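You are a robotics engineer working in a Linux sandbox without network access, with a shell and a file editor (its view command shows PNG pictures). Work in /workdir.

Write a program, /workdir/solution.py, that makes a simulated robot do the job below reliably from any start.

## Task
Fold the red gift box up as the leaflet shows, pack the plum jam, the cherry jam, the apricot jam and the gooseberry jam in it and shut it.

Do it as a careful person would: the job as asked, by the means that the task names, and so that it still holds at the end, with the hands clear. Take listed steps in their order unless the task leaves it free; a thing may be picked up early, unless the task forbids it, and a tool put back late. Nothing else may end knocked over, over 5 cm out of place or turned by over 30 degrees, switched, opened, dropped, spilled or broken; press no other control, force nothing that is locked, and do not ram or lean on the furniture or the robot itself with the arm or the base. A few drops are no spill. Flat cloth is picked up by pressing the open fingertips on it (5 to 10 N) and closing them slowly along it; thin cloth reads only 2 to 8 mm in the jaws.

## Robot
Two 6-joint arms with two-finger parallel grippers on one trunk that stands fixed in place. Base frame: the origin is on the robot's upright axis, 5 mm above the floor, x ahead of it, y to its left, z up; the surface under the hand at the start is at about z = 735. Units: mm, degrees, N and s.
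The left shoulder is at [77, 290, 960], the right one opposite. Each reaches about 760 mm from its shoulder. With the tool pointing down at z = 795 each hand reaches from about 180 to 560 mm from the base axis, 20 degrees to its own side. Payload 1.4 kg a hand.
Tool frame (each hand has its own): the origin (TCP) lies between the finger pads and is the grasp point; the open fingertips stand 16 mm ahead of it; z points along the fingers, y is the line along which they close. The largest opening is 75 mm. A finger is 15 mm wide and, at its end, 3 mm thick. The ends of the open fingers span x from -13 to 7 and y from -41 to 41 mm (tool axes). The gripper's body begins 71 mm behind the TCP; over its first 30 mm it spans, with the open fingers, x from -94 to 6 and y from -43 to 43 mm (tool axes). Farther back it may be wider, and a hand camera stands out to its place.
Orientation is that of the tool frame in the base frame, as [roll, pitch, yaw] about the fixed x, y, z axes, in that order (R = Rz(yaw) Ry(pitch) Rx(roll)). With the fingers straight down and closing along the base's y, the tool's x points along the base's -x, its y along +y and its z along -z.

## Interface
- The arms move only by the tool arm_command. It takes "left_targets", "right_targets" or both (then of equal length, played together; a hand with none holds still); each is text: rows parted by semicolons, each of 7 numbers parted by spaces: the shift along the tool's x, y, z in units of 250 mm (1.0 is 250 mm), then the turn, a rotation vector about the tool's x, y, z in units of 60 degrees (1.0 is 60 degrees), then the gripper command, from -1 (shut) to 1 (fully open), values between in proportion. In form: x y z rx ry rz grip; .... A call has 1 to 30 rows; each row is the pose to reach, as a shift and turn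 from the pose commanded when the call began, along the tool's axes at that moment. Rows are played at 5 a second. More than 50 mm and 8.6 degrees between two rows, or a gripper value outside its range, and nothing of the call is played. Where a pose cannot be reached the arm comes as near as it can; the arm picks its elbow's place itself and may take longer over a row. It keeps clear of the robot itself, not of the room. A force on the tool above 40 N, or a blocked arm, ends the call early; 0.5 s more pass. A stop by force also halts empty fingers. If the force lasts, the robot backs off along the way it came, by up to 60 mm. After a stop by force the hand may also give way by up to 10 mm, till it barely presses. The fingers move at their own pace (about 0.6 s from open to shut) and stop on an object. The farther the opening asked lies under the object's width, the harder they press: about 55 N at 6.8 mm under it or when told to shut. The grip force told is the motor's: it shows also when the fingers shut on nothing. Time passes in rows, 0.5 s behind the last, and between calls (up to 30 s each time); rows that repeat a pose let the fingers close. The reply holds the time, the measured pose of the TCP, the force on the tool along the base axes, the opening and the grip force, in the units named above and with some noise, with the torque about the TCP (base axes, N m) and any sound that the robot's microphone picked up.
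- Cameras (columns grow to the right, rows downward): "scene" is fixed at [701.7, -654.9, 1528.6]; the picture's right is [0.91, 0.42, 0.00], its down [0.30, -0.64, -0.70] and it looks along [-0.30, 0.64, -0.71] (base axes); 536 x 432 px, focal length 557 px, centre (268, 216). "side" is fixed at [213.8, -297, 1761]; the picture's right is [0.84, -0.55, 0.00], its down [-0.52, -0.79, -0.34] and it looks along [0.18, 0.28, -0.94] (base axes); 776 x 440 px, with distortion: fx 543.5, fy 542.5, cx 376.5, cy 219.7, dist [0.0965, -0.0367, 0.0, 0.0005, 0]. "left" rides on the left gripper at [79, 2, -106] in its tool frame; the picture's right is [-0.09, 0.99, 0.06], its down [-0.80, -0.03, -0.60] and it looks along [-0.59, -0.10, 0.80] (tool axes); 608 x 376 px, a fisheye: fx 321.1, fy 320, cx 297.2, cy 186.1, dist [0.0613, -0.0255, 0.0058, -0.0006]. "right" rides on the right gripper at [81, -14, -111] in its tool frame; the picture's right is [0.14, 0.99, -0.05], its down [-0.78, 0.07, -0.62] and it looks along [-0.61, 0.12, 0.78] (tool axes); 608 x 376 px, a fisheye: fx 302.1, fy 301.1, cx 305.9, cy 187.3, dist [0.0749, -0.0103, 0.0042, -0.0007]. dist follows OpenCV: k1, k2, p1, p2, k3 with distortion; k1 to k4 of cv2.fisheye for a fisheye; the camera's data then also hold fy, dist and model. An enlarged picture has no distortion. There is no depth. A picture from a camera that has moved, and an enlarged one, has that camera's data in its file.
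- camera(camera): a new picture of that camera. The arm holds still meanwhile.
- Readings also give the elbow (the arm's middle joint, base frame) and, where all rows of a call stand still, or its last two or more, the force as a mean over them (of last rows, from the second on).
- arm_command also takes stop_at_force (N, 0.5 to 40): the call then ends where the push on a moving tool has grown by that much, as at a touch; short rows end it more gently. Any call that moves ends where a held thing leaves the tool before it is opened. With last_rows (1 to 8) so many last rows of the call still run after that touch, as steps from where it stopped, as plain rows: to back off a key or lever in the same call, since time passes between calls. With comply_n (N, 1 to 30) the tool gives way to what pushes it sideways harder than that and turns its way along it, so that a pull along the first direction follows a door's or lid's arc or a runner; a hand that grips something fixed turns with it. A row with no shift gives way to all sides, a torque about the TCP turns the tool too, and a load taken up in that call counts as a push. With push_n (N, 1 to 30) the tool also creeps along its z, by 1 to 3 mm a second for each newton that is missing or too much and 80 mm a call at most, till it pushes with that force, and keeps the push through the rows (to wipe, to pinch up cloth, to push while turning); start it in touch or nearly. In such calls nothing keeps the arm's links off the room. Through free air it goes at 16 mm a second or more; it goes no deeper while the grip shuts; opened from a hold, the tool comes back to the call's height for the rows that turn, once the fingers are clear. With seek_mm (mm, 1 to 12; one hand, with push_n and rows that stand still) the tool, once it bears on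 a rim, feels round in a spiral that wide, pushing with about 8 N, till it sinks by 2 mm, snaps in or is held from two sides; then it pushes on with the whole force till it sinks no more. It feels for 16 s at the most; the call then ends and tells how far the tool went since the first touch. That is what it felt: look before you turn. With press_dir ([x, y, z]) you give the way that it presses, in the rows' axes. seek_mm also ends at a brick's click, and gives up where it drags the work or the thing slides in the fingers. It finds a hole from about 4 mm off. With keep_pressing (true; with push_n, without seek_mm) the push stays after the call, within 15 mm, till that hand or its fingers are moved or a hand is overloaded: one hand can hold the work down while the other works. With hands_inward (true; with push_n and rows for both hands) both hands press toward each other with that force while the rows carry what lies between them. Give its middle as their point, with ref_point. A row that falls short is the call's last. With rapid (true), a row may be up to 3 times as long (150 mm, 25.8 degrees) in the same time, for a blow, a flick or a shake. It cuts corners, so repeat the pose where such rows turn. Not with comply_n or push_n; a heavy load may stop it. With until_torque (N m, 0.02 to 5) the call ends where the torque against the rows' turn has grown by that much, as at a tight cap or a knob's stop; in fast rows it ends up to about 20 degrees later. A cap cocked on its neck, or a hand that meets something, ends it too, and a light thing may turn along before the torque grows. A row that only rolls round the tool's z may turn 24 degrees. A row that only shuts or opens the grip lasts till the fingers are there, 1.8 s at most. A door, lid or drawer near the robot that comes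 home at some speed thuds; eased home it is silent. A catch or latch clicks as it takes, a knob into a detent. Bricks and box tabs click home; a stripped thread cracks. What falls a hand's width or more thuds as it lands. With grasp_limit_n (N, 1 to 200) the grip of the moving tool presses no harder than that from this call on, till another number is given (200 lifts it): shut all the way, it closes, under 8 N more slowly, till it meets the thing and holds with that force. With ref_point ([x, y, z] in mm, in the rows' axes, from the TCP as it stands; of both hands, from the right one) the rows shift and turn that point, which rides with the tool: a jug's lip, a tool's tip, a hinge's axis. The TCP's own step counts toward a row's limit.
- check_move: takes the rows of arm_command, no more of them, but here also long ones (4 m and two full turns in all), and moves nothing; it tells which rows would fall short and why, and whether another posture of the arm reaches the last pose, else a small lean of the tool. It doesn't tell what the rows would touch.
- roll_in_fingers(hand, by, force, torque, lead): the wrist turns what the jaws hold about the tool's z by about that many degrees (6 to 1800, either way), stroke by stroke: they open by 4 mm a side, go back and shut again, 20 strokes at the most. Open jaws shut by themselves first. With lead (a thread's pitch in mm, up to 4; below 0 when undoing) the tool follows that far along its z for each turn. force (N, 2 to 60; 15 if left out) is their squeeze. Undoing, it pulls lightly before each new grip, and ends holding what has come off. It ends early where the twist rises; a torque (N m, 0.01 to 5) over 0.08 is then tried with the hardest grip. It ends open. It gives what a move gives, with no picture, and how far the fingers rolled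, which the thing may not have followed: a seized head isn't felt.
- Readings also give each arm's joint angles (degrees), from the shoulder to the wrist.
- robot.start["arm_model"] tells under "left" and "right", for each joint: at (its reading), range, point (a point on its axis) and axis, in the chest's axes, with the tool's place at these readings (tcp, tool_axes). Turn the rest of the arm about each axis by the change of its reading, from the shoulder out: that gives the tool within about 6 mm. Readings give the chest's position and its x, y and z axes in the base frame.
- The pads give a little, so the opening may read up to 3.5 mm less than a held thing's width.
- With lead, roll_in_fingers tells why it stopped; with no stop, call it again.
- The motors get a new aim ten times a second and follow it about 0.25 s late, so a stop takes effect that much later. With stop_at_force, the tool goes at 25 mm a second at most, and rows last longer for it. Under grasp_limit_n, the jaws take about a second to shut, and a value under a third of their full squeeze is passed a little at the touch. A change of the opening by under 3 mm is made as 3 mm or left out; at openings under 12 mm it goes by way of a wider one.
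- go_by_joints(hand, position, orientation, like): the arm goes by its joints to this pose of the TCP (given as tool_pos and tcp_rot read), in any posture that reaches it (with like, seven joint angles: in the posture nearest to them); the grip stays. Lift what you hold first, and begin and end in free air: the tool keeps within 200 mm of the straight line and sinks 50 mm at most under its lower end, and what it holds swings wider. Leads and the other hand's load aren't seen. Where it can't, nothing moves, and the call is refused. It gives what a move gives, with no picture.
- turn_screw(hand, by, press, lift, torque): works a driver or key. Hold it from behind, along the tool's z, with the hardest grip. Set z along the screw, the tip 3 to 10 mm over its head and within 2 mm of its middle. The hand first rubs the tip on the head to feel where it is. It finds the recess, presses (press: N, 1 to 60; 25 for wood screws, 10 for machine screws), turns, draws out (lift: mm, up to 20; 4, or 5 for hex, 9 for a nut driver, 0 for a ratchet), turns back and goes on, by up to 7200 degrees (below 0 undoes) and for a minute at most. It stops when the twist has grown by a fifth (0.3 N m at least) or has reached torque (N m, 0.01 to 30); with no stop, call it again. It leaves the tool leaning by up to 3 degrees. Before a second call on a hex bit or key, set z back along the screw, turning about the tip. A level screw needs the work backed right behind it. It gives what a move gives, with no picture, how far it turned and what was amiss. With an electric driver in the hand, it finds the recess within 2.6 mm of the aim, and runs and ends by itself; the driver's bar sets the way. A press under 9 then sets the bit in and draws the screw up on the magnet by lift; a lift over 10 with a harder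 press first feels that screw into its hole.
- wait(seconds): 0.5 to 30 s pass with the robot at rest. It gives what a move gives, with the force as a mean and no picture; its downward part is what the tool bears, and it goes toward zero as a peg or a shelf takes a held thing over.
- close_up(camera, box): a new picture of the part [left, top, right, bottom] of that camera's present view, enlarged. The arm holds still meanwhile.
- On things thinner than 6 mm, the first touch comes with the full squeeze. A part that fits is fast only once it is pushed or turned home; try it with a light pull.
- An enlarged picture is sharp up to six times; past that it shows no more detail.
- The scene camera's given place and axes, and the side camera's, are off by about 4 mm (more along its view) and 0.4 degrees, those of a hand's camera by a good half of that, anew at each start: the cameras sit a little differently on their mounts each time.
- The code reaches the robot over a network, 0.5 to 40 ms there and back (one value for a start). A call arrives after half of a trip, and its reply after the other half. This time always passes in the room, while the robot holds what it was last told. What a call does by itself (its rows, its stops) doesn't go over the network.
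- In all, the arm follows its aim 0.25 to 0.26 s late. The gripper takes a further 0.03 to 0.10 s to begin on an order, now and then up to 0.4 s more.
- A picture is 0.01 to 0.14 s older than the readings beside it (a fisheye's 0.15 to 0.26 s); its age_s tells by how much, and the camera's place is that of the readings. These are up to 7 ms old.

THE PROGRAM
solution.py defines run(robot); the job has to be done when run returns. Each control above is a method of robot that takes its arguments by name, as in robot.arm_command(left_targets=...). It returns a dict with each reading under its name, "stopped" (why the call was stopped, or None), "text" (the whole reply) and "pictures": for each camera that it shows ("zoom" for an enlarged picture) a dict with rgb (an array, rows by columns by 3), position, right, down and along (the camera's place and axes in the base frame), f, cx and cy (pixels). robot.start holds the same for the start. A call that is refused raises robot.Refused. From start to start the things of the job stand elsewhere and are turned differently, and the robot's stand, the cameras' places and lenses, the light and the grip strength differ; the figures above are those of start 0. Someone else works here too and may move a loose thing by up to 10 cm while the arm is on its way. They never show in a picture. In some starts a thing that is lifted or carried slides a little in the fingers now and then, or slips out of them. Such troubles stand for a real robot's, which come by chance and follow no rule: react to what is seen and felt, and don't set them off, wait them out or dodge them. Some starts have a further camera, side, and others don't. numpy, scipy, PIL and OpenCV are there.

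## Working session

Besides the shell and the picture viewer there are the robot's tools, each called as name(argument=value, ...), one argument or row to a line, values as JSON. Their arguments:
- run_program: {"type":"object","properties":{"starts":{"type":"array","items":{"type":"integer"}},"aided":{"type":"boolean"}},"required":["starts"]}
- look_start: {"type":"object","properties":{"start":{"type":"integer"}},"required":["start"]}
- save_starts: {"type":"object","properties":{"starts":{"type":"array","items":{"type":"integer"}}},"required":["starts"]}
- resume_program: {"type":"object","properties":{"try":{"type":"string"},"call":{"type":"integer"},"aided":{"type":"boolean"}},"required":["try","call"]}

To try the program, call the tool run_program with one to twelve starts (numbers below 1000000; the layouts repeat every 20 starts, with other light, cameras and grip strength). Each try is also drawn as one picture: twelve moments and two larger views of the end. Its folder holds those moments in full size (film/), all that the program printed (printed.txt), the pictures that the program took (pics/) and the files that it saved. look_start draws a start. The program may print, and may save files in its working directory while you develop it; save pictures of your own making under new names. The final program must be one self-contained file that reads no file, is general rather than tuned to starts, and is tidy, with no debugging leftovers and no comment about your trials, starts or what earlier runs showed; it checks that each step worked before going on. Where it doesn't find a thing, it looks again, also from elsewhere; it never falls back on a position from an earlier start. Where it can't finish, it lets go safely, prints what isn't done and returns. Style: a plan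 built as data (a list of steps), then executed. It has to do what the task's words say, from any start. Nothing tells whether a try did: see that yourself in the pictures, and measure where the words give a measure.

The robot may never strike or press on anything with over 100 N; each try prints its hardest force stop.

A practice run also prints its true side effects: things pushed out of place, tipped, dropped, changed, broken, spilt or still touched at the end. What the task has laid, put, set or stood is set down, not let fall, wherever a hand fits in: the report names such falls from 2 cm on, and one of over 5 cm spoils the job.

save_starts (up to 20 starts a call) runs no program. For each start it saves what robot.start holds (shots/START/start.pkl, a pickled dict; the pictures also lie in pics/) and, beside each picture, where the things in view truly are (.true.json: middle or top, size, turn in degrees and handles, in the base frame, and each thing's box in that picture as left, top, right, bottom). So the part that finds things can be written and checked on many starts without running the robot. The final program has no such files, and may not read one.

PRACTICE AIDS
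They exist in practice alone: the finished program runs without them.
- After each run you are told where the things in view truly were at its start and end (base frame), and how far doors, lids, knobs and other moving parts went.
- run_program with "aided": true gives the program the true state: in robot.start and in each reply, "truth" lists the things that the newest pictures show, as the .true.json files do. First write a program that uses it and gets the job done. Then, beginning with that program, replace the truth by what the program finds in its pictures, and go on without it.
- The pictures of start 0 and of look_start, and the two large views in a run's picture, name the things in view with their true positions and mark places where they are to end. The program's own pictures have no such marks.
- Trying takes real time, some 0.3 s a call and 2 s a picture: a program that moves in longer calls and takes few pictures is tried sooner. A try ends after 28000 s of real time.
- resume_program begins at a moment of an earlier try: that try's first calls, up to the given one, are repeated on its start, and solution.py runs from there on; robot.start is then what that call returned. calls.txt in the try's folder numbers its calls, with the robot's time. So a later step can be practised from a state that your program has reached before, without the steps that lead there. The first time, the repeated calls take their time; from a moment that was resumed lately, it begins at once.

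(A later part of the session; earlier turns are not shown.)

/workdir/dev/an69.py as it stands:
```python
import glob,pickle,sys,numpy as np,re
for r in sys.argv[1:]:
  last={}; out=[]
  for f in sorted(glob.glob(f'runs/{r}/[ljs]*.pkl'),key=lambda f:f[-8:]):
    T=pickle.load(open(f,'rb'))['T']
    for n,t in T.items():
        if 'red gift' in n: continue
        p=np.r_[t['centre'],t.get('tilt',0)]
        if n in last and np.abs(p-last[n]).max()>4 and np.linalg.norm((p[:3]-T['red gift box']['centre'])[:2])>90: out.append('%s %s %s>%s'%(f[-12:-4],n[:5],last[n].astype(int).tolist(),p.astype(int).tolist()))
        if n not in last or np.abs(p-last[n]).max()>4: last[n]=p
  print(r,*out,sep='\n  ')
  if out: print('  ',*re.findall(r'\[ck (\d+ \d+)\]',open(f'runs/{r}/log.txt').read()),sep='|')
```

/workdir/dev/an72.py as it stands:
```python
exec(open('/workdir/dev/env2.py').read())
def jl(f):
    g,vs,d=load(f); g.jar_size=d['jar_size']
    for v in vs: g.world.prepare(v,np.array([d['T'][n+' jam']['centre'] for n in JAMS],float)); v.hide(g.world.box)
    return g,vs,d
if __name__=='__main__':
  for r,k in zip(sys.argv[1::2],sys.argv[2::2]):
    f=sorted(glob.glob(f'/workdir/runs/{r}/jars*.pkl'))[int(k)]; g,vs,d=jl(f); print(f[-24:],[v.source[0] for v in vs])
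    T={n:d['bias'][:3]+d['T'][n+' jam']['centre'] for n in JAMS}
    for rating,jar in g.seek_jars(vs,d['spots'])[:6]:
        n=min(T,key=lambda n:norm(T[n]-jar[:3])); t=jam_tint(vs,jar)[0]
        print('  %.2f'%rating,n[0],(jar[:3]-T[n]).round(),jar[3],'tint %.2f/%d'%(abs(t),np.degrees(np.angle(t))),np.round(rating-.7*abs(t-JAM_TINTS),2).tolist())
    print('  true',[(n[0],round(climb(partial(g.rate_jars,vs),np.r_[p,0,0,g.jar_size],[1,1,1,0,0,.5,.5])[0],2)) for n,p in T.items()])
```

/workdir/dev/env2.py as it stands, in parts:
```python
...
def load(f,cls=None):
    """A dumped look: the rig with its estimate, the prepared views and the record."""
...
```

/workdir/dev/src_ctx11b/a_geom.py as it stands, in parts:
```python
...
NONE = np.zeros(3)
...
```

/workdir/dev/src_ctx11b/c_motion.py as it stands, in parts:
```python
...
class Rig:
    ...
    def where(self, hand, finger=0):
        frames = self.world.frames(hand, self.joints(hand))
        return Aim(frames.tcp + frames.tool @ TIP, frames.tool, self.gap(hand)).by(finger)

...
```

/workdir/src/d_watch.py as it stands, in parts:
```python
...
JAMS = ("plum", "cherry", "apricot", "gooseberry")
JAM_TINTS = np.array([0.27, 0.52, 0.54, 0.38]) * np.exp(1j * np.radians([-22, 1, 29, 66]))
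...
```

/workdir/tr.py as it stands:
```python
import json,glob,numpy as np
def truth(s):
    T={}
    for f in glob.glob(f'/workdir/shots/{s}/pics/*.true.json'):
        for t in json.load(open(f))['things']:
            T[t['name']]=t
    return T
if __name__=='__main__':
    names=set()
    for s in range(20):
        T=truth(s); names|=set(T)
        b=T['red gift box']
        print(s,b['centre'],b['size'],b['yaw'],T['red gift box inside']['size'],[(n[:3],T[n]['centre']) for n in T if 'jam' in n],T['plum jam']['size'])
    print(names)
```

```bash
cd /workdir && cat > dev/an80.py <<'E'
exec(open('/workdir/dev/env2.py').read())
for S in ((1,),(1,.8),(1,.8,.6),(1,.7)):
  tm,fm=[],[]; W,B=.5,.06; sw=[]
  for f in sorted(glob.glob('/workdir/runs/*/cand.pk')):
    ref=JAM_TINTS.copy(); first_=True
    for k,T,bel,C in pickle.load(open(f,'rb')):
        R=np.array([c[0] for c in C]); Jr=np.array([c[1] for c in C]); t=np.array([c[2] for c in C])
        near=cdist(Jr[:,:3],[bel.get(n,NONE) for n in JAMS])<20
        D=np.min([abs(t[:,None]-s*ref) for s in (S if not first_ else (1,))],0)
        M=R[:,None]-W*D+B*near
        ok=cdist(Jr[:,:3],[T[n] for n in JAMS])<9
        for j,n in enumerate(JAMS): tm.append((round(float(M[ok[:,j],j].max()),3) if ok[:,j].any() else 0,f[14:25],k,n[0],'in'*any(c[3] for c,o in zip(C,ok[:,j]) if o)))
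        for i in np.where(~ok.any(1))[0]: fm.append((round(float(M[i].max()),3),f[14:25],k,'in'*C[i][3],int(Jr[i,3])))
        for i,j in zip(*np.where(ok)): sw.append((round(float(np.delete(D[i],j).min()-D[i,j]),3),f[14:25],k,j))
        A={j:i for i,j in zip(*linear_sum_assignment(-np.maximum(M,.2))) if M[i,j]>.21}
        if any(not ok[i,j] for j,i in A.items()): print('WRONG',f[14:25],k)
        if first_ and len(A)==4: first_=False; ref=np.array([t[A[j]] for j in range(4)])
  print(S,len(tm),sorted(tm)[:7],'\n  ',sorted(fm)[-5:],'\n  ',sorted(sw)[:4])
E
python3 dev/an80.py; cat dev/an73.py
```

```text
(1,) 544 [(0.214, '080_start30', '1038', 'c', 'in'), (0.23, '080_start34', '0074', 'a', ''), (0.243, '077_start34', '0074', 'a', ''), (0.256, '080_start30', '1016', 'c', 'in'), (0.256, '080_start30', '1063', 'c', 'in'), (0.257, '080_start30', '1107', 'p', 'in'), (0.261, '080_start34', '1045', 'g', '')] 
   [(0.194, '077_start31', '1157', 'in', 90), (0.194, '077_start31', '1301', 'in', 90), (0.2, '075_start29', '1142', '', 90), (0.208, '077_start31', '1301', 'in', 90), (0.209, '077_start35', '1156', '', 90)] 
   [(0.034, '077_start31', '0074', np.int64(1)), (0.037, '080_start34', '1135', np.int64(2)), (0.038, '080_start34', '0074', np.int64(2)), (0.055, '077_start34', '0074', np.int64(2))]
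(1, 0.8) 544 [(0.214, '080_start30', '1038', 'c', 'in'), (0.23, '080_start34', '0074', 'a', ''), (0.243, '077_start34', '0074', 'a', ''), (0.256, '080_start30', '1016', 'c', 'in'), (0.256, '080_start30', '1063', 'c', 'in'), (0.257, '080_start30', '1107', 'p', 'in'), (0.261, '080_start34', '1045', 'g', '')] 
   [(0.209, '075_start7/', '1237', '', 90), (0.211, '080_start39', '1064', '', 90), (0.214, '077_start35', '1156', '', 90), (0.214, '080_start30', '1038', '', 90), (0.217, '077_start31', '1301', 'in', 90)] 
   [(0.012, '080_start32', '1025', np.int64(0)), (0.022, '080_start32', '1068', np.int64(0)), (0.034, '077_start31', '0074', np.int64(1)), (0.037, '080_start34', '1135', np.int64(2))]
(1, 0.8, 0.6) 544 [(0.214, '080_start30', '1038', 'c', 'in'), (0.23, '080_start34', '0074', 'a', ''), (0.243, '077_start34', '0074', 'a', ''), (0.256, '080_start30', '1016', 'c', 'in'), (0.256, '080_start30', '1063', 'c', 'in'), (0.257, '080_start30', '1107', 'p', 'in'), (0.261, '080_start34', '1045', 'g', '')] 
   [(0.209, '075_start7/', '1237', '', 90), (0.211, '080_start39', '1064', '', 90), (0.214, '077_start35', '1156', '', 90), (0.214, '080_start30', '1038', '', 90), (0.217, '077_start31', '1301', 'in', 90)] 
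   [(-0.005, '080_start32', '1025', np.int64(0)), (-0.005, '080_start32', '1068', np.int64(0)), (0.013, '080_start32', '1108', np.int64(0)), (0.018, '080_start32', '0979', np.int64(0))]
(1, 0.7) 544 [(0.214, '080_start30', '1038', 'c', 'in'), (0.23, '080_start34', '0074', 'a', ''), (0.243, '077_start34', '0074', 'a', ''), (0.256, '080_start30', '1016', 'c', 'in'), (0.256, '080_start30', '1063', 'c', 'in'), (0.257, '080_start30', '1107', 'p', 'in'), (0.261, '080_start34', '1045', 'g', '')] 
   [(0.202, '080_start39', '1064', '', 90), (0.203, '075_start29', '1142', '', 90), (0.208, '077_start31', '1301', 'in', 90), (0.209, '077_start35', '1156', '', 90), (0.21, '075_start29', '1097', '', 90)] 
   [(-0.01, '080_start32', '1025', np.int64(0)), (-0.006, '080_start32', '1068', np.int64(0)), (0.027, '080_start32', '0979', np.int64(0)), (0.029, '080_start32', '1108', np.int64(0))]
__name__='x'; exec(open('/workdir/dev/an72.py').read())
import os
for r in sys.argv[1:]:
  if os.path.exists(f'/workdir/runs/{r}/cand.pk'): continue
  out=[]
  for f in sorted(glob.glob(f'/workdir/runs/{r}/jars*.pkl')):
    g,vs,d=jl(f); T={n:d['bias'][:3]+d['T'][n+' jam']['centre'] for n in JAMS}; b=g.world.box
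    bel={**{n:j[:3] for n,j in d['jars'].items()},**{n:b.at(*p.mean(0)) for n,p in d['cargo'].items()}}
    out.append((f[-8:-4],T,bel,[(rating,jar,jam_tint(vs,jar)[0],bool(all(abs(b.local(jar[:3]))<[78,60,36]))) for rating,jar in g.seek_jars(vs,d['spots'])]))
  pickle.dump(out,open(f'/workdir/runs/{r}/cand.pk','wb'))
```

```bash
cd /workdir && cat dev/an72.py | head -20; ls runs/*/cand.pk | wc -l; (for r in $(cd runs; ls -d 090_*); do python3 dev/an73.py $r & done; wait) 2>&1 | tail -3; nproc
```

```text
exec(open('/workdir/dev/env2.py').read())
def jl(f):
    g,vs,d=load(f); g.jar_size=d['jar_size']
    for v in vs: g.world.prepare(v,np.array([d['T'][n+' jam']['centre'] for n in JAMS],float)); v.hide(g.world.box)
    return g,vs,d
if __name__=='__main__':
  for r,k in zip(sys.argv[1::2],sys.argv[2::2]):
    f=sorted(glob.glob(f'/workdir/runs/{r}/jars*.pkl'))[int(k)]; g,vs,d=jl(f); print(f[-24:],[v.source[0] for v in vs])
    T={n:d['bias'][:3]+d['T'][n+' jam']['centre'] for n in JAMS}
    for rating,jar in g.seek_jars(vs,d['spots'])[:6]:
        n=min(T,key=lambda n:norm(T[n]-jar[:3])); t=jam_tint(vs,jar)[0]
        print('  %.2f'%rating,n[0],(jar[:3]-T[n]).round(),jar[3],'tint %.2f/%d'%(abs(t),np.degrees(np.angle(t))),np.round(rating-.7*abs(t-JAM_TINTS),2).tolist())
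    print('  true',[(n[0],round(climb(partial(g.rate_jars,vs),np.r_[p,0,0,g.jar_size],[1,1,1,0,0,.5,.5])[0],2)) for n,p in T.items()])
20
2
```

```bash
cd /workdir && cat > dev/an81.py <<'E'
exec(open('/workdir/dev/env2.py').read())
rows=[]
for f in sorted(glob.glob('/workdir/runs/*/cand.pk')):
    ref=JAM_TINTS.copy(); first_=True
    for k,T,bel,C in pickle.load(open(f,'rb')):
        R=np.array([c[0] for c in C]); Jr=np.array([c[1] for c in C]); t=np.array([c[2] for c in C])
        ok=cdist(Jr[:,:3],[T[n] for n in JAMS])<9
        D=abs(t[:,None]-ref)
        for i in range(len(R)): rows.append((bool(ok[i].any()),bool(Jr[i,3]),round(float(R[i]),3),round(float(D[i][ok[i]][0] if ok[i].any() else D[i].min()),2),C[i][3],f[14:27],k))
        if first_ and ok.any(0).all(): first_=False; ref=np.array([t[ok[:,j].argmax()] for j in range(4)])
for true in (0,1):
  for lying in (0,1):
    r=sorted([x[2:] for x in rows if x[:2]==(true,lying)],reverse=not true)
    print('true' if true else 'false','lying' if lying else 'standing',len(r)); [print('   ',x) for x in r[:9]]
print(sorted([x for x in rows if x[0]],key=lambda x:x[2]-x[3]/2)[:22])
E
python3 dev/an81.py
```

```text
false standing 60
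    (0.428, 0.02, False, '090_start1016', '0938')
    (0.415, 0.01, False, '090_start1016', '0985')
    (0.333, 0.01, False, '090_start1037', '1078')
    (0.317, 0.0, False, '090_start1016', '0938')
    (0.227, 0.14, False, '090_start1037', '1078')
    (0.226, 0.12, False, '090_start1037', '1197')
    (0.218, 0.12, False, '090_start1008', '0949')
    (0.218, 0.11, False, '090_start1037', '1197')
    (0.213, 0.08, False, '090_start1037', '1078')
false lying 192
    (0.269, 0.06, False, '090_start1016', '0985')
    (0.265, 0.11, False, '077_start35/c', '1156')
    (0.263, 0.06, False, '090_start1016', '1086')
    (0.254, 0.15, False, '090_start1011', '0086')
    (0.249, 0.07, True, '090_start1004', '1203')
    (0.243, 0.12, False, '090_start1016', '0092')
    (0.241, 0.07, True, '077_start31/c', '1301')
    (0.239, 0.12, False, '080_start25/c', '1123')
    (0.239, 0.06, False, '090_start1016', '0938')
true standing 787
    (0.232, 0.07, True, '080_start30/c', '1107')
    (0.236, 0.06, True, '090_start1016', '1086')
    (0.246, 0.08, True, '080_start30/c', '1038')
    (0.252, 0.06, True, '080_start30/c', '0991')
    (0.253, 0.08, True, '080_start30/c', '1038')
    (0.257, 0.04, True, '090_start1016', '1173')
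    (0.258, 0.06, True, '090_start1008', '1553')
    (0.259, 0.05, True, '090_start1008', '1133')
    (0.26, 0.07, True, '080_start30/c', '1145')
true lying 17
    (0.268, 0.06, False, '080_start34/c', '1135')
    (0.269, 0.05, False, '080_start34/c', '1092')
    (0.276, 0.06, False, '080_start34/c', '1224')
    (0.28, 0.06, False, '077_start34/c', '1315')
    (0.283, 0.06, False, '077_start34/c', '1225')
    (0.285, 0.05, False, '080_start34/c', '1191')
    (0.289, 0.05, False, '080_start34/c', '1045')
    (0.291, 0.05, False, '080_start34/c', '1257')
    (0.294, 0.04, True, '090_start1034', '1256')
[(True, False, 0.266, 0.2, False, '090_start1008', '1493'), (True, False, 0.283, 0.2, False, '090_start1008', '1313'), (True, False, 0.283, 0.2, False, '090_start1008', '1373'), (True, False, 0.283, 0.19, False, '090_start1008', '1553'), (True, False, 0.295, 0.21, False, '090_start1008', '1133'), (True, False, 0.301, 0.21, False, '090_start1008', '1193'), (True, False, 0.232, 0.07, True, '080_start30/c', '1107'), (True, False, 0.31, 0.21, False, '090_start1008', '1253'), (True, False, 0.246, 0.08, True, '080_start30/c', '1038'), (True, False, 0.306, 0.2, False, '090_start1008', '1433'), (True, False, 0.236, 0.06, True, '090_start1016', '1086'), (True, False, 0.253, 0.08, True, '080_start30/c', '1038'), (True, False, 0.252, 0.06, True, '080_start30/c', '0991'), (True, False, 0.264, 0.08, True, '080_start30/c', '0991'), (True, False, 0.26, 0.07, True, '080_start30/c', '1145'), (True, False, 0.258, 0.06, True, '090_start1008', '1553'), (True, False, 0.334, 0.21, False, '080_start34/c', '0074'), (True, False, 0.263, 0.06, True, '080_start30/c', '1145'), (True, False, 0.259, 0.05, True, '090_start1008', '1133'), (True, False, 0.27, 0.07, True, '080_start30/c', '1107'), (True, False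, 0.257, 0.04, True, '090_start1016', '1173'), (True, False, 0.272, 0.07, False, '090_start1034', '1134')]
```

```bash
cd /workdir && for r in 1016 1037 1004 1034; do echo $r; grep -h "^jars" runs/090_start$r/log.txt | cut -c1-110; done; python3 dev/an69.py 090_start1016 090_start1037
```

```text
1016
jars 11 p[1, -1, -1] a[2, -2, -2] g[2, -1, -3] c[3, -1, -1]
jars 6 c[8, 1, -6] a[5, 0, -5] p[4, -1, -4] g[4, -1, -5]
jars 5 c[8, 2, -6] a[7, 0, -5] g[1, -2, -2] p[0, 1, 2]
jars 6 a[3, 0, -4] c[2, -1, -3] g[2, -1, -4] p[0, 0, 2]
jars 5 a[5, -1, -5] g[3, -2, -4] p[-2, 0, 2] c[0, 1, 1]
jars 4 g[4, -4, -5] a[0, 2, -1] p[0, 2, 1] c[2, -1, 0]
jars 3 g[2, 3, -3] a[1, 2, -1] p[0, 1, 0] c[2, 0, -1]
1037
jars 11 p[1, 0, -1] c[1, 0, -1] g[1, 0, 0] a[0, 0, 0]
jars 3 g[-1, -2, 1] a[2, -2, -1] c[7, -1, -7] p[1, -2, -3]
jars 4 g[-2, -2, 1] a[2, -2, -1] p[2, 2, -2] c[6, -1, -2]
jars 4 p[1, 1, -1] c[1, 1, 0] a[6, -1, -5] g[-1, -1, 0]
jars 4 a[2, 1, 0] p[1, 0, 1] c[2, 1, 0] g[-1, -2, 0]
jars 3 g[0, 0, 0] a[1, 1, -1] p[1, 0, 0] c[1, 1, -2]
1004
jars 11 p[1, 0, 0] c[1, 0, 0] a[2, 1, -1] g[2, 0, -1]
jars 6 c[1, 1, 0] g[5, 1, -2] p[0, 0, 0] a[2, 0, -1]
jars 6 c[0, 1, 0] g[0, 0, 0] a[1, 0, 0] p[-1, 2, 2]
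jars 5 g[2, 1, -1] a[2, 2, -2] c[0, 1, -1] p[-1, 2, 2]
jars 5 g[5, 2, -4] a[-1, 2, 0] c[2, 0, -2] p[2, 2, -2]
jars 3 g[1, 3, -1] a[0, 3, 0] p[0, 2, 0] c[2, 0, -2]
1034
jars 11 c[2, -1, -2] a[2, -2, -3] p[1, -3, -3] g[2, -1, -3]
jars 4 g[4, -1, -5] a[4, 1, -5] p[7, -2, -5] c[3, 2, -4]
jars 4 p[0, 0, -1] a[5, 1, -3] c[4, -1, 0] g[4, 0, -2]
jars 4 p[-1, -2, -2] g[4, -1, -4] a[5, 0, -4] c[2, -2, -2]
jars 4 a[1, 1, 0] c[0, -1, -1] p[1, -2, -3] g[4, -2, -3]
jars 2 g[-4, 4, 2] a[0, 3, -1]L! p[-1, 1, 0] c[-1, 1, -1]
jars 3 g[5, 1, -3] a[0, -1, -1] c[5, -2, -4] p[2, -2, -2]
090_start1016
  look1019 cherr [645, -10, 763, 0]>[496, -141, 756, 0]
  look1164 jam b [613, -151, 739, 0]>[613, -144, 739, 0]
  |59 0|92 1|215 2|394 3|423 4|456 5|485 6|514 7|579 8|656 9|681 10|706 11|770 12|831 13|895 14|920 15|985 16|1086 17|1133 18|1173 19|1214 20
090_start1037
  look0689 plum  [469, -108, 775, 0]>[485, -105, 775, 0]
  look0689 cherr [484, -193, 775, 0]>[495, -191, 775, 0]
  look0689 apric [485, -245, 775, 0]>[493, -243, 775, 0]
  look0689 jam b [493, -210, 750, 0]>[504, -208, 750, 0]
  |53 0|86 1|202 2|352 3|381 4|410 5|443 6|527 7|592 8|739 9|786 10|811 11|875 12|936 13|1044 14|1069 15|1151 16|1197 17|1242 18|1284 19|1327 20
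```

```bash
cd /workdir && cat src/c_motion.py
```

```text
# ---------------------------------------------------------------- moving

def other(hand):
    return HANDS[hand == "left"]


class Trouble(Exception):
    """A step didn't go as planned."""


class NoRoom(Trouble):
    """An arm can't get where it is needed."""


class Aim(namedtuple("Aim", "point tool gap finger force", defaults=(0, 0, NONE))):
    """Where a fingertip (-1 or 1; 0 is between both) or the "heel" is to be, and how hard it pushes."""

    @property
    def offset(self):
        return HEEL if self.finger == "heel" else TIP + Y * self.finger * self.gap / 2

    @property
    def tcp(self):
        return self.point - self.tool @ self.offset

    def but(self, **changes):
        return self._replace(**changes)

    def by(self, finger):
        return self.but(finger=finger, point=self.tcp + self.tool @ self.but(finger=finger).offset)

    def shifted(self, shift):
        return self.but(point=self.point + shift, force=NONE)

    def carried(self, box, moved):
        return self.but(point=moved.at(*box.local(self.point)), tool=moved.axes @ box.axes.T @ self.tool)

    def backed(self, distance):
        return self.shifted(-distance * self.tool[:, 2])

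    def steps_to(self, end, stride):
        start = self.by(end.finger)
        spin = rotvec(end.tool @ start.tool.T)
        count = max(norm(end.point - start.point) / stride, norm(spin) / min(stride, 6),
                    norm(end.force - start.force) / 5, abs(end.gap - start.gap) / 15, 1)
        return [Aim(start.point + f * (end.point - start.point), turn(spin, f) @ start.tool,
                    start.gap + f * (end.gap - start.gap), end.finger, start.force + f * (end.force - start.force))
                for f in np.linspace(0, 1, int(np.ceil(count)) + 1)[1:]]


class Hand:
    """What one hand was last told."""

    def __init__(self, arm, start):
        self.told = arm.angles(start[arm.hand + "_joint angles"])
        frames = arm.forward(self.told)
        self.aim = Aim(frames.tcp + frames.tool @ TIP, frames.tool, OPEN)
        self.drift = np.zeros(6)
        self.known = False


class Rig:
    """The robot, moved in true coordinates with its errors, friction and softness made up for."""

    def __init__(self, robot):
        self.robot, self.reading = robot, dict(robot.start)
        self.fixed = {name: picture for name, picture in robot.start["pictures"].items() if name not in HANDS}
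        self.arms = {hand: Arm(hand, robot.start) for hand in HANDS}
        self.hands = {hand: Hand(self.arms[hand], robot.start) for hand in HANDS}
        self.world = World(self.arms)
        self.things = {}  # points on all that must not be touched, by name
        self.cargo = {}  # points on the packed jars, in the box frame
        self.carrying = None  # the hand that holds a jar
        self.clicks = 0

    def call(self, control, **arguments):
        reply = getattr(self.robot, control)(**arguments)
        self.reading.update(reply)
        self.clicks += reply["text"].count("click")
        return reply

    def wait(self, seconds):
        self.call("wait", seconds=seconds)

    def joints(self, hand):
        return self.arms[hand].angles(self.reading[hand + "_joint angles"])

    def gap(self, hand):
        return max(0.0, float(self.reading[hand + "_finger_gap"]))

    def where(self, hand, finger=0):
        frames = self.world.frames(hand, self.joints(hand))
        return Aim(frames.tcp + frames.tool @ TIP, frames.tool, self.gap(hand)).by(finger)

    def solve(self, hand, aim):
        return self.world.joints_for(hand, aim.tcp, aim.tool)

    def mate_balls(self, hand, aim=None):
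        mate = other(hand)
        q, gap = (self.joints(mate), self.gap(mate)) if aim is None else (self.solve(mate, aim), aim.gap)
        return arm_balls(self.arms[mate].forward(q), gap)

    def allowance(self, hand, q, gap, mate):
        """How far a posture is from being refused; a degree short of a joint's limit counts as 2 mm."""
        balls = arm_balls(self.arms[hand].forward(q), gap)
        return min(2 * self.arms[hand].slack(q) - 4, gap_to_shelf(balls) - 16,
                   gap_between(balls, mate) - 10, gap_between(balls, MAST), gap_between(balls[:22], balls[-5:]) - 3)

    def obstacles(self, panels):
        box = self.world.box
        cargo = [box.on("floor", points) for points in self.cargo.values() if "floor" in panels]
        return np.vstack([box.standing(panels), *self.things.values(), *cargo])

    def room_at(self, hand, q, gap, mate, obstacles):
        frames = self.world.frames(hand, q)
        balls = arm_balls(frames, gap)
        body = balls[2 * len(FINGER_BALLS):]
        return min(self.allowance(hand, q, gap, mate), gap_to_shelf(balls) - 6,
                   gap_to_points(frames, gap, obstacles) + 3, np.min(body[:, 2] - body[:, 3]) - self.world.mean[2])

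    def room(self, hand, aims, beside=None, spare=()):
        """The least room at some aims, with the other hand where it is or `beside`, and panels to `spare`."""
        least, mate, obstacles = np.inf, self.mate_balls(hand, beside), self.obstacles(spare)
        for aim in aims:
            q = self.solve(hand, aim)
            bend = min(q[2], self.arms[hand].inverse(aim.tcp, aim.tool)[2] + 2) + 60  # a stretched arm falls short
            least = min(least, 2 * bend, self.room_at(hand, q, aim.gap, mate, obstacles))
            if aim.force.any():
                least = min(least, bend - 12, self.allowance(hand, q + self.give(hand, q, aim), aim.gap, mate))
            if least < -15:
                break
        return least

    def give(self, hand, q, aim):
        """How far the joints have to be told beyond a posture for the hand to push as aimed."""
        return np.degrees(self.arms[hand].levers(q, aim.offset) @ aim.force / STIFFNESS)

    def lag(self, hand, q, aim):
        arm = self.arms[hand]
        return FRICTION_LAG + LOAD_LAG * abs(arm.levers(q, aim.offset) @ aim.force - arm.weight_torque(q))

    def play(self, hand, postures, **options):
        """Run the arm through (joint angles, opening) pairs, a row each unless they lie too far apart."""
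        arm, state = self.arms[hand], self.hands[hand]
        postures = [(np.clip(q, arm.low + 0.5, arm.high - 0.5), gap) for q, gap in postures]
        while postures:
            starts = [state.told] + [q for q, _ in postures]
            postures = [(step, gap) for start, (q, gap) in zip(starts, postures) for step in arm.rows(start, q)]
            origin, rows = arm.forward(state.told), []
            for q, gap in postures[:30]:
                frames = arm.forward(q)
                row = np.r_[(frames.tcp - origin.tcp) @ origin.tool / 250, rotvec(origin.tool.T @ frames.tool) / 60,
                            np.clip(2 * gap / OPEN - 1, -1, 1)]
                rows.append(" ".join(f"{value:.6f}" for value in row))
            try:
                reply = self.call("arm_command", **{hand + "_targets": "; ".join(rows)}, **options)
                stop = reply["stopped"] or "out of reach" * ("out of reach" in reply["text"])
            except self.robot.Refused as refusal:
                state.aim = self.where(hand)
                raise Trouble(f"a move was refused: {refusal}") from refusal
            state.told, played = q, len(rows)
            if "left the tool" in stop and not self.carrying:  # only card that slid between the jaws
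                self.regain(hand)
                self.regain(other(hand), self.hands[other(hand)].told)
                played = int(re.search(r"row (\d+)|$", stop)[1] or 1)
            elif stop:
                self.carrying = None if "left the tool" in stop else self.carrying
                for name, each in self.hands.items():
                    each.told, each.aim, each.known = self.joints(name), self.where(name), False
                raise Trouble(f"the {hand} arm stopped: {stop}")
            postures = postures[played:]

    def posture(self, hand, aim, before):
        """What to tell the joints for an aim, and where they should then be."""
        state, q = self.hands[hand], self.solve(hand, aim)
        state.drift = np.clip(state.drift + (q - before) / 0.15, -1, 1)
        return q + self.lag(hand, q, aim) * state.drift + self.give(hand, q, aim), q

    def move(self, hand, *aims, stride=15, rest=1, jaws=None, **options):
        """Go straight through the aims; `jaws` is an opening to ask for in place of theirs."""
        state, rows = self.hands[hand], []
        q = self.solve(hand, state.aim)
        for aim in aims:
            for step in state.aim.steps_to(aim, stride):
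                told, q = self.posture(hand, step, q)
                rows.append((told, step.gap if jaws is None else jaws))
            state.aim = aim
        self.play(hand, rows + rows[-1:] * rest, **options)

    def settle(self, hand, ways=np.eye(3), within=1.8, jaws=None):
        """Ease out what friction and swing have left of the last move, along the ways that matter."""
        state = self.hands[hand]
        for _ in range(4):
            now, goal = self.joints(hand), self.solve(hand, state.aim)
            if norm(np.atleast_2d(ways) @ (self.where(hand).tcp - state.aim.tcp)) < within:
                break
            off = abs(goal - now) > 0.4 * FRICTION_LAG
            state.drift = np.where(off, np.sign(goal - now), state.drift / 2)
            lag = self.lag(hand, goal, state.aim) * state.drift
            ramp = np.linspace(now + 0.8 * lag, np.where(off, goal + 1.15 * lag, now + lag), 3)
            self.play(hand, [(q, state.aim.gap if jaws is None else jaws) for q in ramp])

    def air(self, hand, postures, gap):
        """The least free air round the arm and what it carries in some postures."""
        mate, obstacles = self.mate_balls(hand), self.obstacles(PANELS)
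        frames = [self.world.frames(hand, q) for q in postures]
        tcps = np.array([each.tcp for each in frames])
        return min(min(self.room_at(hand, q, gap, mate, obstacles[:0]) for q in postures),
                   min(gap_to_points(each, gap, obstacles) for each in frames) - 8,
                   cdist(tcps, obstacles).min(initial=99) - (38 if self.carrying else 10),
                   tcps[:, 2].min() - self.world.mean[2] - 25)

    def travel(self, hand, aim, insist=False, **options):
        """Go through free air to an aim, by a detour if the direct way is blocked."""
        state = self.hands[hand]
        if not state.known:
            self.regain(hand)
        start, end, gap = self.solve(hand, state.aim), self.solve(hand, aim), max(aim.gap, state.aim.gap)
        lifts = [np.array([side, *lift, 0, 0, 0]) for side in (0, -15 * self.arms[hand].signs[0])
                 for lift in ((-8, 2), (-16, 4), (-12, -10), (-28, 7), (-22, -20), (-38, -15))]
        ways = [[start, end]] + [[start, start + lift, end + lift, end] for lift in lifts]
        ways += [[start, start + lift, self.solve(hand, self.parked(hand)), end + lift, end] for lift in lifts[:2]]
        wanted, rated = min(6, self.air(hand, [start, end], gap)), []
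        for way in ways:
            steps = [np.linspace(a, b, int(abs(a - b).max() / 4) + 3) for a, b in zip(way, way[1:])]
            rated.append((self.air(hand, np.vstack(steps)[1:-1], gap), way))
            if rated[-1][0] >= wanted:
                break
        air, way = max(rated, key=first)
        if air < wanted - 12 and not insist:
            raise NoRoom(f"no free way for the {hand} arm")
        jaws = options.pop("jaws", aim.gap)
        state.aim = aim
        told, _ = self.posture(hand, aim, way[-2])
        self.play(hand, [(q, jaws) for q in way[1:-1] + [told] * 2], **options)

    def regain(self, hand, then=None):
        """A stop leaves the commanded pose unknown; give one outright, and go on to a posture."""
        state, arm = self.hands[hand], self.arms[hand]
        state.told, state.known = self.joints(hand), False
        q = np.clip(state.told, arm.low + 3, arm.high - 3)
        frames = arm.forward(q)
        angles = Rotation.from_matrix(frames.tool).as_euler("xyz", degrees=True)
        with suppress(self.robot.Refused):
            self.call("go_by_joints", hand=hand, position=frames.tcp.tolist(), orientation=angles.tolist())
            state.told, state.known = q, True
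        if then is not None:
            self.play(hand, [(step, state.aim.gap) for step in np.linspace(state.told, then, 5)[1:]])

    def parked(self, hand):
        side = self.arms[hand].signs[0]
        return Aim(np.array([300, 440 * side, 950.0]), pointing(25 * side, 10, 25 * side))

    def park(self, *hands):
        for hand in hands:
            if norm(self.hands[hand].aim.point - self.parked(hand).point) > 1 or not self.hands[hand].known:
                self.travel(hand, self.parked(hand).but(gap=self.hands[hand].aim.gap), insist=True)

    def bearing(self, hand, point):
        reach = point - self.arms[hand].foot
        return atan2d(reach[1], reach[0])

    def snap(self, source, around=None):
        """A new view; of a fixed camera, the part that holds the given points."""
        if around is None:
            picture = self.call("camera", camera=source)["pictures"][source]
        else:
            camera = Camera(self.fixed[source])
            pixels = camera.project(around)
            half = np.max(np.ptp(pixels, axis=0) / camera.size) * camera.size / 2 + 28
            middle = np.clip((pixels.min(0) + pixels.max(0)) / 2, 20, camera.size - 20)
            part = np.clip([middle - half, middle + half], 0, camera.size).ravel()
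            picture = self.call("close_up", camera=source, box=[int(edge) for edge in part])["pictures"]["zoom"]
        return View(source, picture, {hand: self.joints(hand) for hand in HANDS},
                    {hand: self.gap(hand) for hand in HANDS})

    def peer(self, hand, target, yaw, tilt, toward, height, ahead=25):
        """Take a hand camera's picture of a target; the angles count from the arm's own bearing."""
        bearing = self.bearing(hand, target)
        for lean, share in itertools.product((0, 10, 20, 30, 40), (1, 0.7, 0.3)):
            tool = (turn([sind(bearing), -cosd(bearing), 0], lean)
                    @ pointing(bearing + share * yaw, tilt, bearing + share * toward))
            aim = Aim(target - tool @ [-ahead, 0, height], tool, OPEN)
            if self.room(hand, [aim]) > 5 and cdist([aim.point], self.obstacles(PANELS)).min(initial=99) > 70:
                self.travel(hand, aim)
                self.wait(1)
                return self.snap(hand)
        raise NoRoom(f"the {hand} camera can't be brought into view")
```

```bash
cd /workdir && blk(){ awk "/^== $2 /,/^cpu/" runs/$1/log.txt | cut -c1-${3:-700}; }; blk 090_start1034 19; blk 090_start1034 20 500| head -14; blk 090_start1011 9 600
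```

```text
== 19 pack the gooseberry jam
spot left [ 2.9 -1.5 -3. ] down:  l(21,25,5 g40)|
look  s 0.93 p2.0/0.0 
jars 2 g[-4, 4, 2] a[0, 3, -1]L! p[-1, 1, 0] c[-1, 1, -1]
cpu 3 [ck 1256 19]
== 20 shut the lid
spot left [ 6.4  9.9 -0.8] pack the apricot jam: the apricot jam isn't between the fingers

look box=424,65,43 front=89 top=91 inner=89 back=36 lid=20 flap=54 LBE=98 RW=99 s 0.80 p3.0/-0.3 
jars 3 g[5, 1, -3] a[0, -1, -1] c[5, -2, -4] p[2, -2, -2]
slide [361. -15.  -6.]: |: box=410,42,28 front=90 inner=90 back=35 l(-7,73,28 g9)|: box=391,13,12 l(-6,72,29 g9)|: box=370,-15,-4 back=36 l(-6,72,28 g9)|
look front=89 top=90 s 0.92 p2.4/-0.5 
: top=91 inner=88 back=35 lid=24 r(-7,-194,30 g74)|: front=90 back=63 lid=26 r(-8,-127,30 g74)|: back=88 lid=28 r(-8,-75,32 g75)|: box=370,-14,-4 back=91 lid=39 r(-4,-73,40 g75)|: lid=53 LBE=99 r(-5,-74,42 g75)|: lid=56 r(-4,-19,87 g75)|: front=89 lid=57 l(-4,78,119 g58)|: lid=61 flap=67 l(-5,76,101 g51)|: box=370,-15,-4 back=84 lid=67 flap=86 LBE=94 RBE=93 l(-6,61,95 g42)|: flap=112 LBE=91 RBE=90 l(-5,47,93 g30)|: back=88 lid=79 flap=114 l(-5,57,54 g31)|: box=368,-20,-5 back=86 lid=80 flap=93 L
look  s 0.88 p2.6/0.3 lid+3 flap-18 LBE+8 LW-20 RBE+8 RW-17 
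cpu 7 [ck 1359 20]
== 9 roll the front wall over till it locks
:  l(-47,123,77 g50)|: front=81 top=22 inner=29 LS=80 LFE=87 RS=80 RFE=88 l(-43,62,83 g50)|: front=91 top=36 inner=51 LFE=96 RFE=96 l(-42,77,29 g47)|: front=90 top=28 inner=84 LS=82 LFE=91 RS=82 RFE=91 l(-42,77,30 g37)|: box=353,-61,8 front=91 top=24 inner=105 LS=83 LFE=92 RS=83 RFE=92 l(-42,77,34 g25)|: front=89 top=32 inner=111 LS=84 LFE=90 RS=84 RFE=90 l(-42,77,37 g20)|roll the front wall over till it locks: the creases are still too stiff

look front=52 top=21 inner=68 LS=82 LFE=82 RFE=83 s 0.86 p0.6/-0.1 inner-14 
:  l(-47,105,78 g50)|: front=71 top=22 inner=69 LS=80 LFE=85 RS=83 RFE=86 l(-41,53,86 g50)|: front=92 top=38 inner=48 LFE=99 RS=82 RFE=104 l(-41,69,56 g46)|: box=353,-61,9 top=39 LS=81 LFE=100 l(-40,69,55 g38)|: top=40 l(-41,68,55 g23)|: top=39 inner=51 RFE=103 l(-41,68,56 g10)|roll the front wall over till it locks: the creases are still too stiff

look front=53 top=22 inner=65 LFE=81 RFE=82 s 0.91 p0.9/-1.0 inner-12 
:  l(-47,106,77 g50)|: front=65 inner=67 LS=80 LFE=84 RS=81 RFE=84 l(-42,58,76 g50)|: front=101 top=19 inner=61 LS=73 LFE=144 RS=74 RFE=147 l(-41,68,48 g46)|: front=111 top=18 inner=58 LS=60 LFE=154 RS=60 RFE=154 l(-41,59,45 g38)|: front=120 LS=49 LFE=159 RS=48 RFE=159 l(-41,52,42 g23)|: front=122 top=26 inner=69 LS=46 LFE=161 RS=45 RFE=160 l(-40,50,43 g10)|roll the front wall over till it locks: the creases are still too stiff

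look front=70 top=20 inner=63 LS=66 LFE=95 RS=66 RFE=95 s 0.85 p3.2/-0.8 inner-25 LS+3 LFE-12 RFE-10 RESCUE 
slide [353. -15.  -6.]: |:  r(138,-219,2 g0)|: box=352,-63,6 r(134,-223,2 g0)|: box=351,-64,2 r(134,-223,1 g0)|: box=350,-65,-2 r(134,-224,1 g0)|: box=349,-65,-6 RS=67 RBE=83 r(135,-224,1 g0)|
look box=344,-63,-8 RBE=82 s 0.95 p1.0/-0.5 
:  l(-55,77,80 g50)|: front=77 inner=65 LS=67 LFE=98 RFE=98 l(-53,46,71 g50)|: front=96 top=18 inner=64 LS=74 LFE=128 RS=74 RFE=127 l(-52,75,30 g47)|: front=98 top=24 inner=58 LS=76 LFE=132 RS=76 RFE=132 l(-53,72,37 g38)|: top=20 inner=63 RFE=134 l(-52,69,49 g24)|: top=26 inner=56 LFE=136 RFE=138 l(-51,65,55 g10)|roll the front wall over till it locks: the creases are still too stiff

look front=70 top=22 inner=60 LFE=95 RFE=95 s 0.96 p1.9/-0.4 inner-11 
:  l(-54,80,86 g50)|: front=78 inner=64 l(-52,46,72 g50)|: front=94 top=20 inner=68 LS=79 LFE=110 RS=79 RFE=110 l(-53,76,28 g47)|: box=344,-64,-8 front=93 top=21 inner=69 LS=80 LFE=104 RS=80 RFE=104 l(-53,77,39 g39)|: front=92 top=13 inner=82 LFE=103 RFE=103 l(-52,75,48 g26)|: top=25 inner=70 LS=81 LFE=105 RS=81 RFE=105 l(-52,71,55 g12)|roll the front wall over till it locks: the creases are still too stiff

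look front=70 top=22 inner=67 LS=82 LFE=95 RS=82 RFE=95 s 0.90 p1.6/-0.3 inner-16 
:  l(-54,78,85 g50)|: front=78 l(-52,46,74 g50)|: front=86 top=24 inner=79 LFE=99 RFE=99 l(-53,79,24 g47)|: front=91 top=21 inner=88 LS=85 LFE=101 RS=85 RFE=101 l(-52,77,30 g38)|: front=90 top=35 inner=112 LS=86 LFE=90 RS=86 RFE=90 l(-52,77,29 g22)|: box=344,-65,-8 top=47 inner=123 LS=87 RS=87 l(-53,76,28 g12)|: top=58 inner=121 LS=88 RS=88 l(-55,75,32 g8)|:  l(62,75,71 g8)|:  l(62,75,69 g8)|: box=344,-64,-8 l(62,74,67 g8)|: top=59 inner=120 l(61,75,65 g8)|:  l(60,75,63 g8)|:  l(58,77,57 g8)|14: top=69 inner=107 l(59,77,57 g14)|9: top=70 l(59,77,57 g10)|13: top=69 inner=108 l(59,77,56 g13)|6: 
16: top=88 inner=92 LS=89 RS=89 l(60,77,56 g16)|
look box=344,-65,-8 inner=91 s 0.94 p0.9/-0.2 
cpu 20 [ck 899 9]
```

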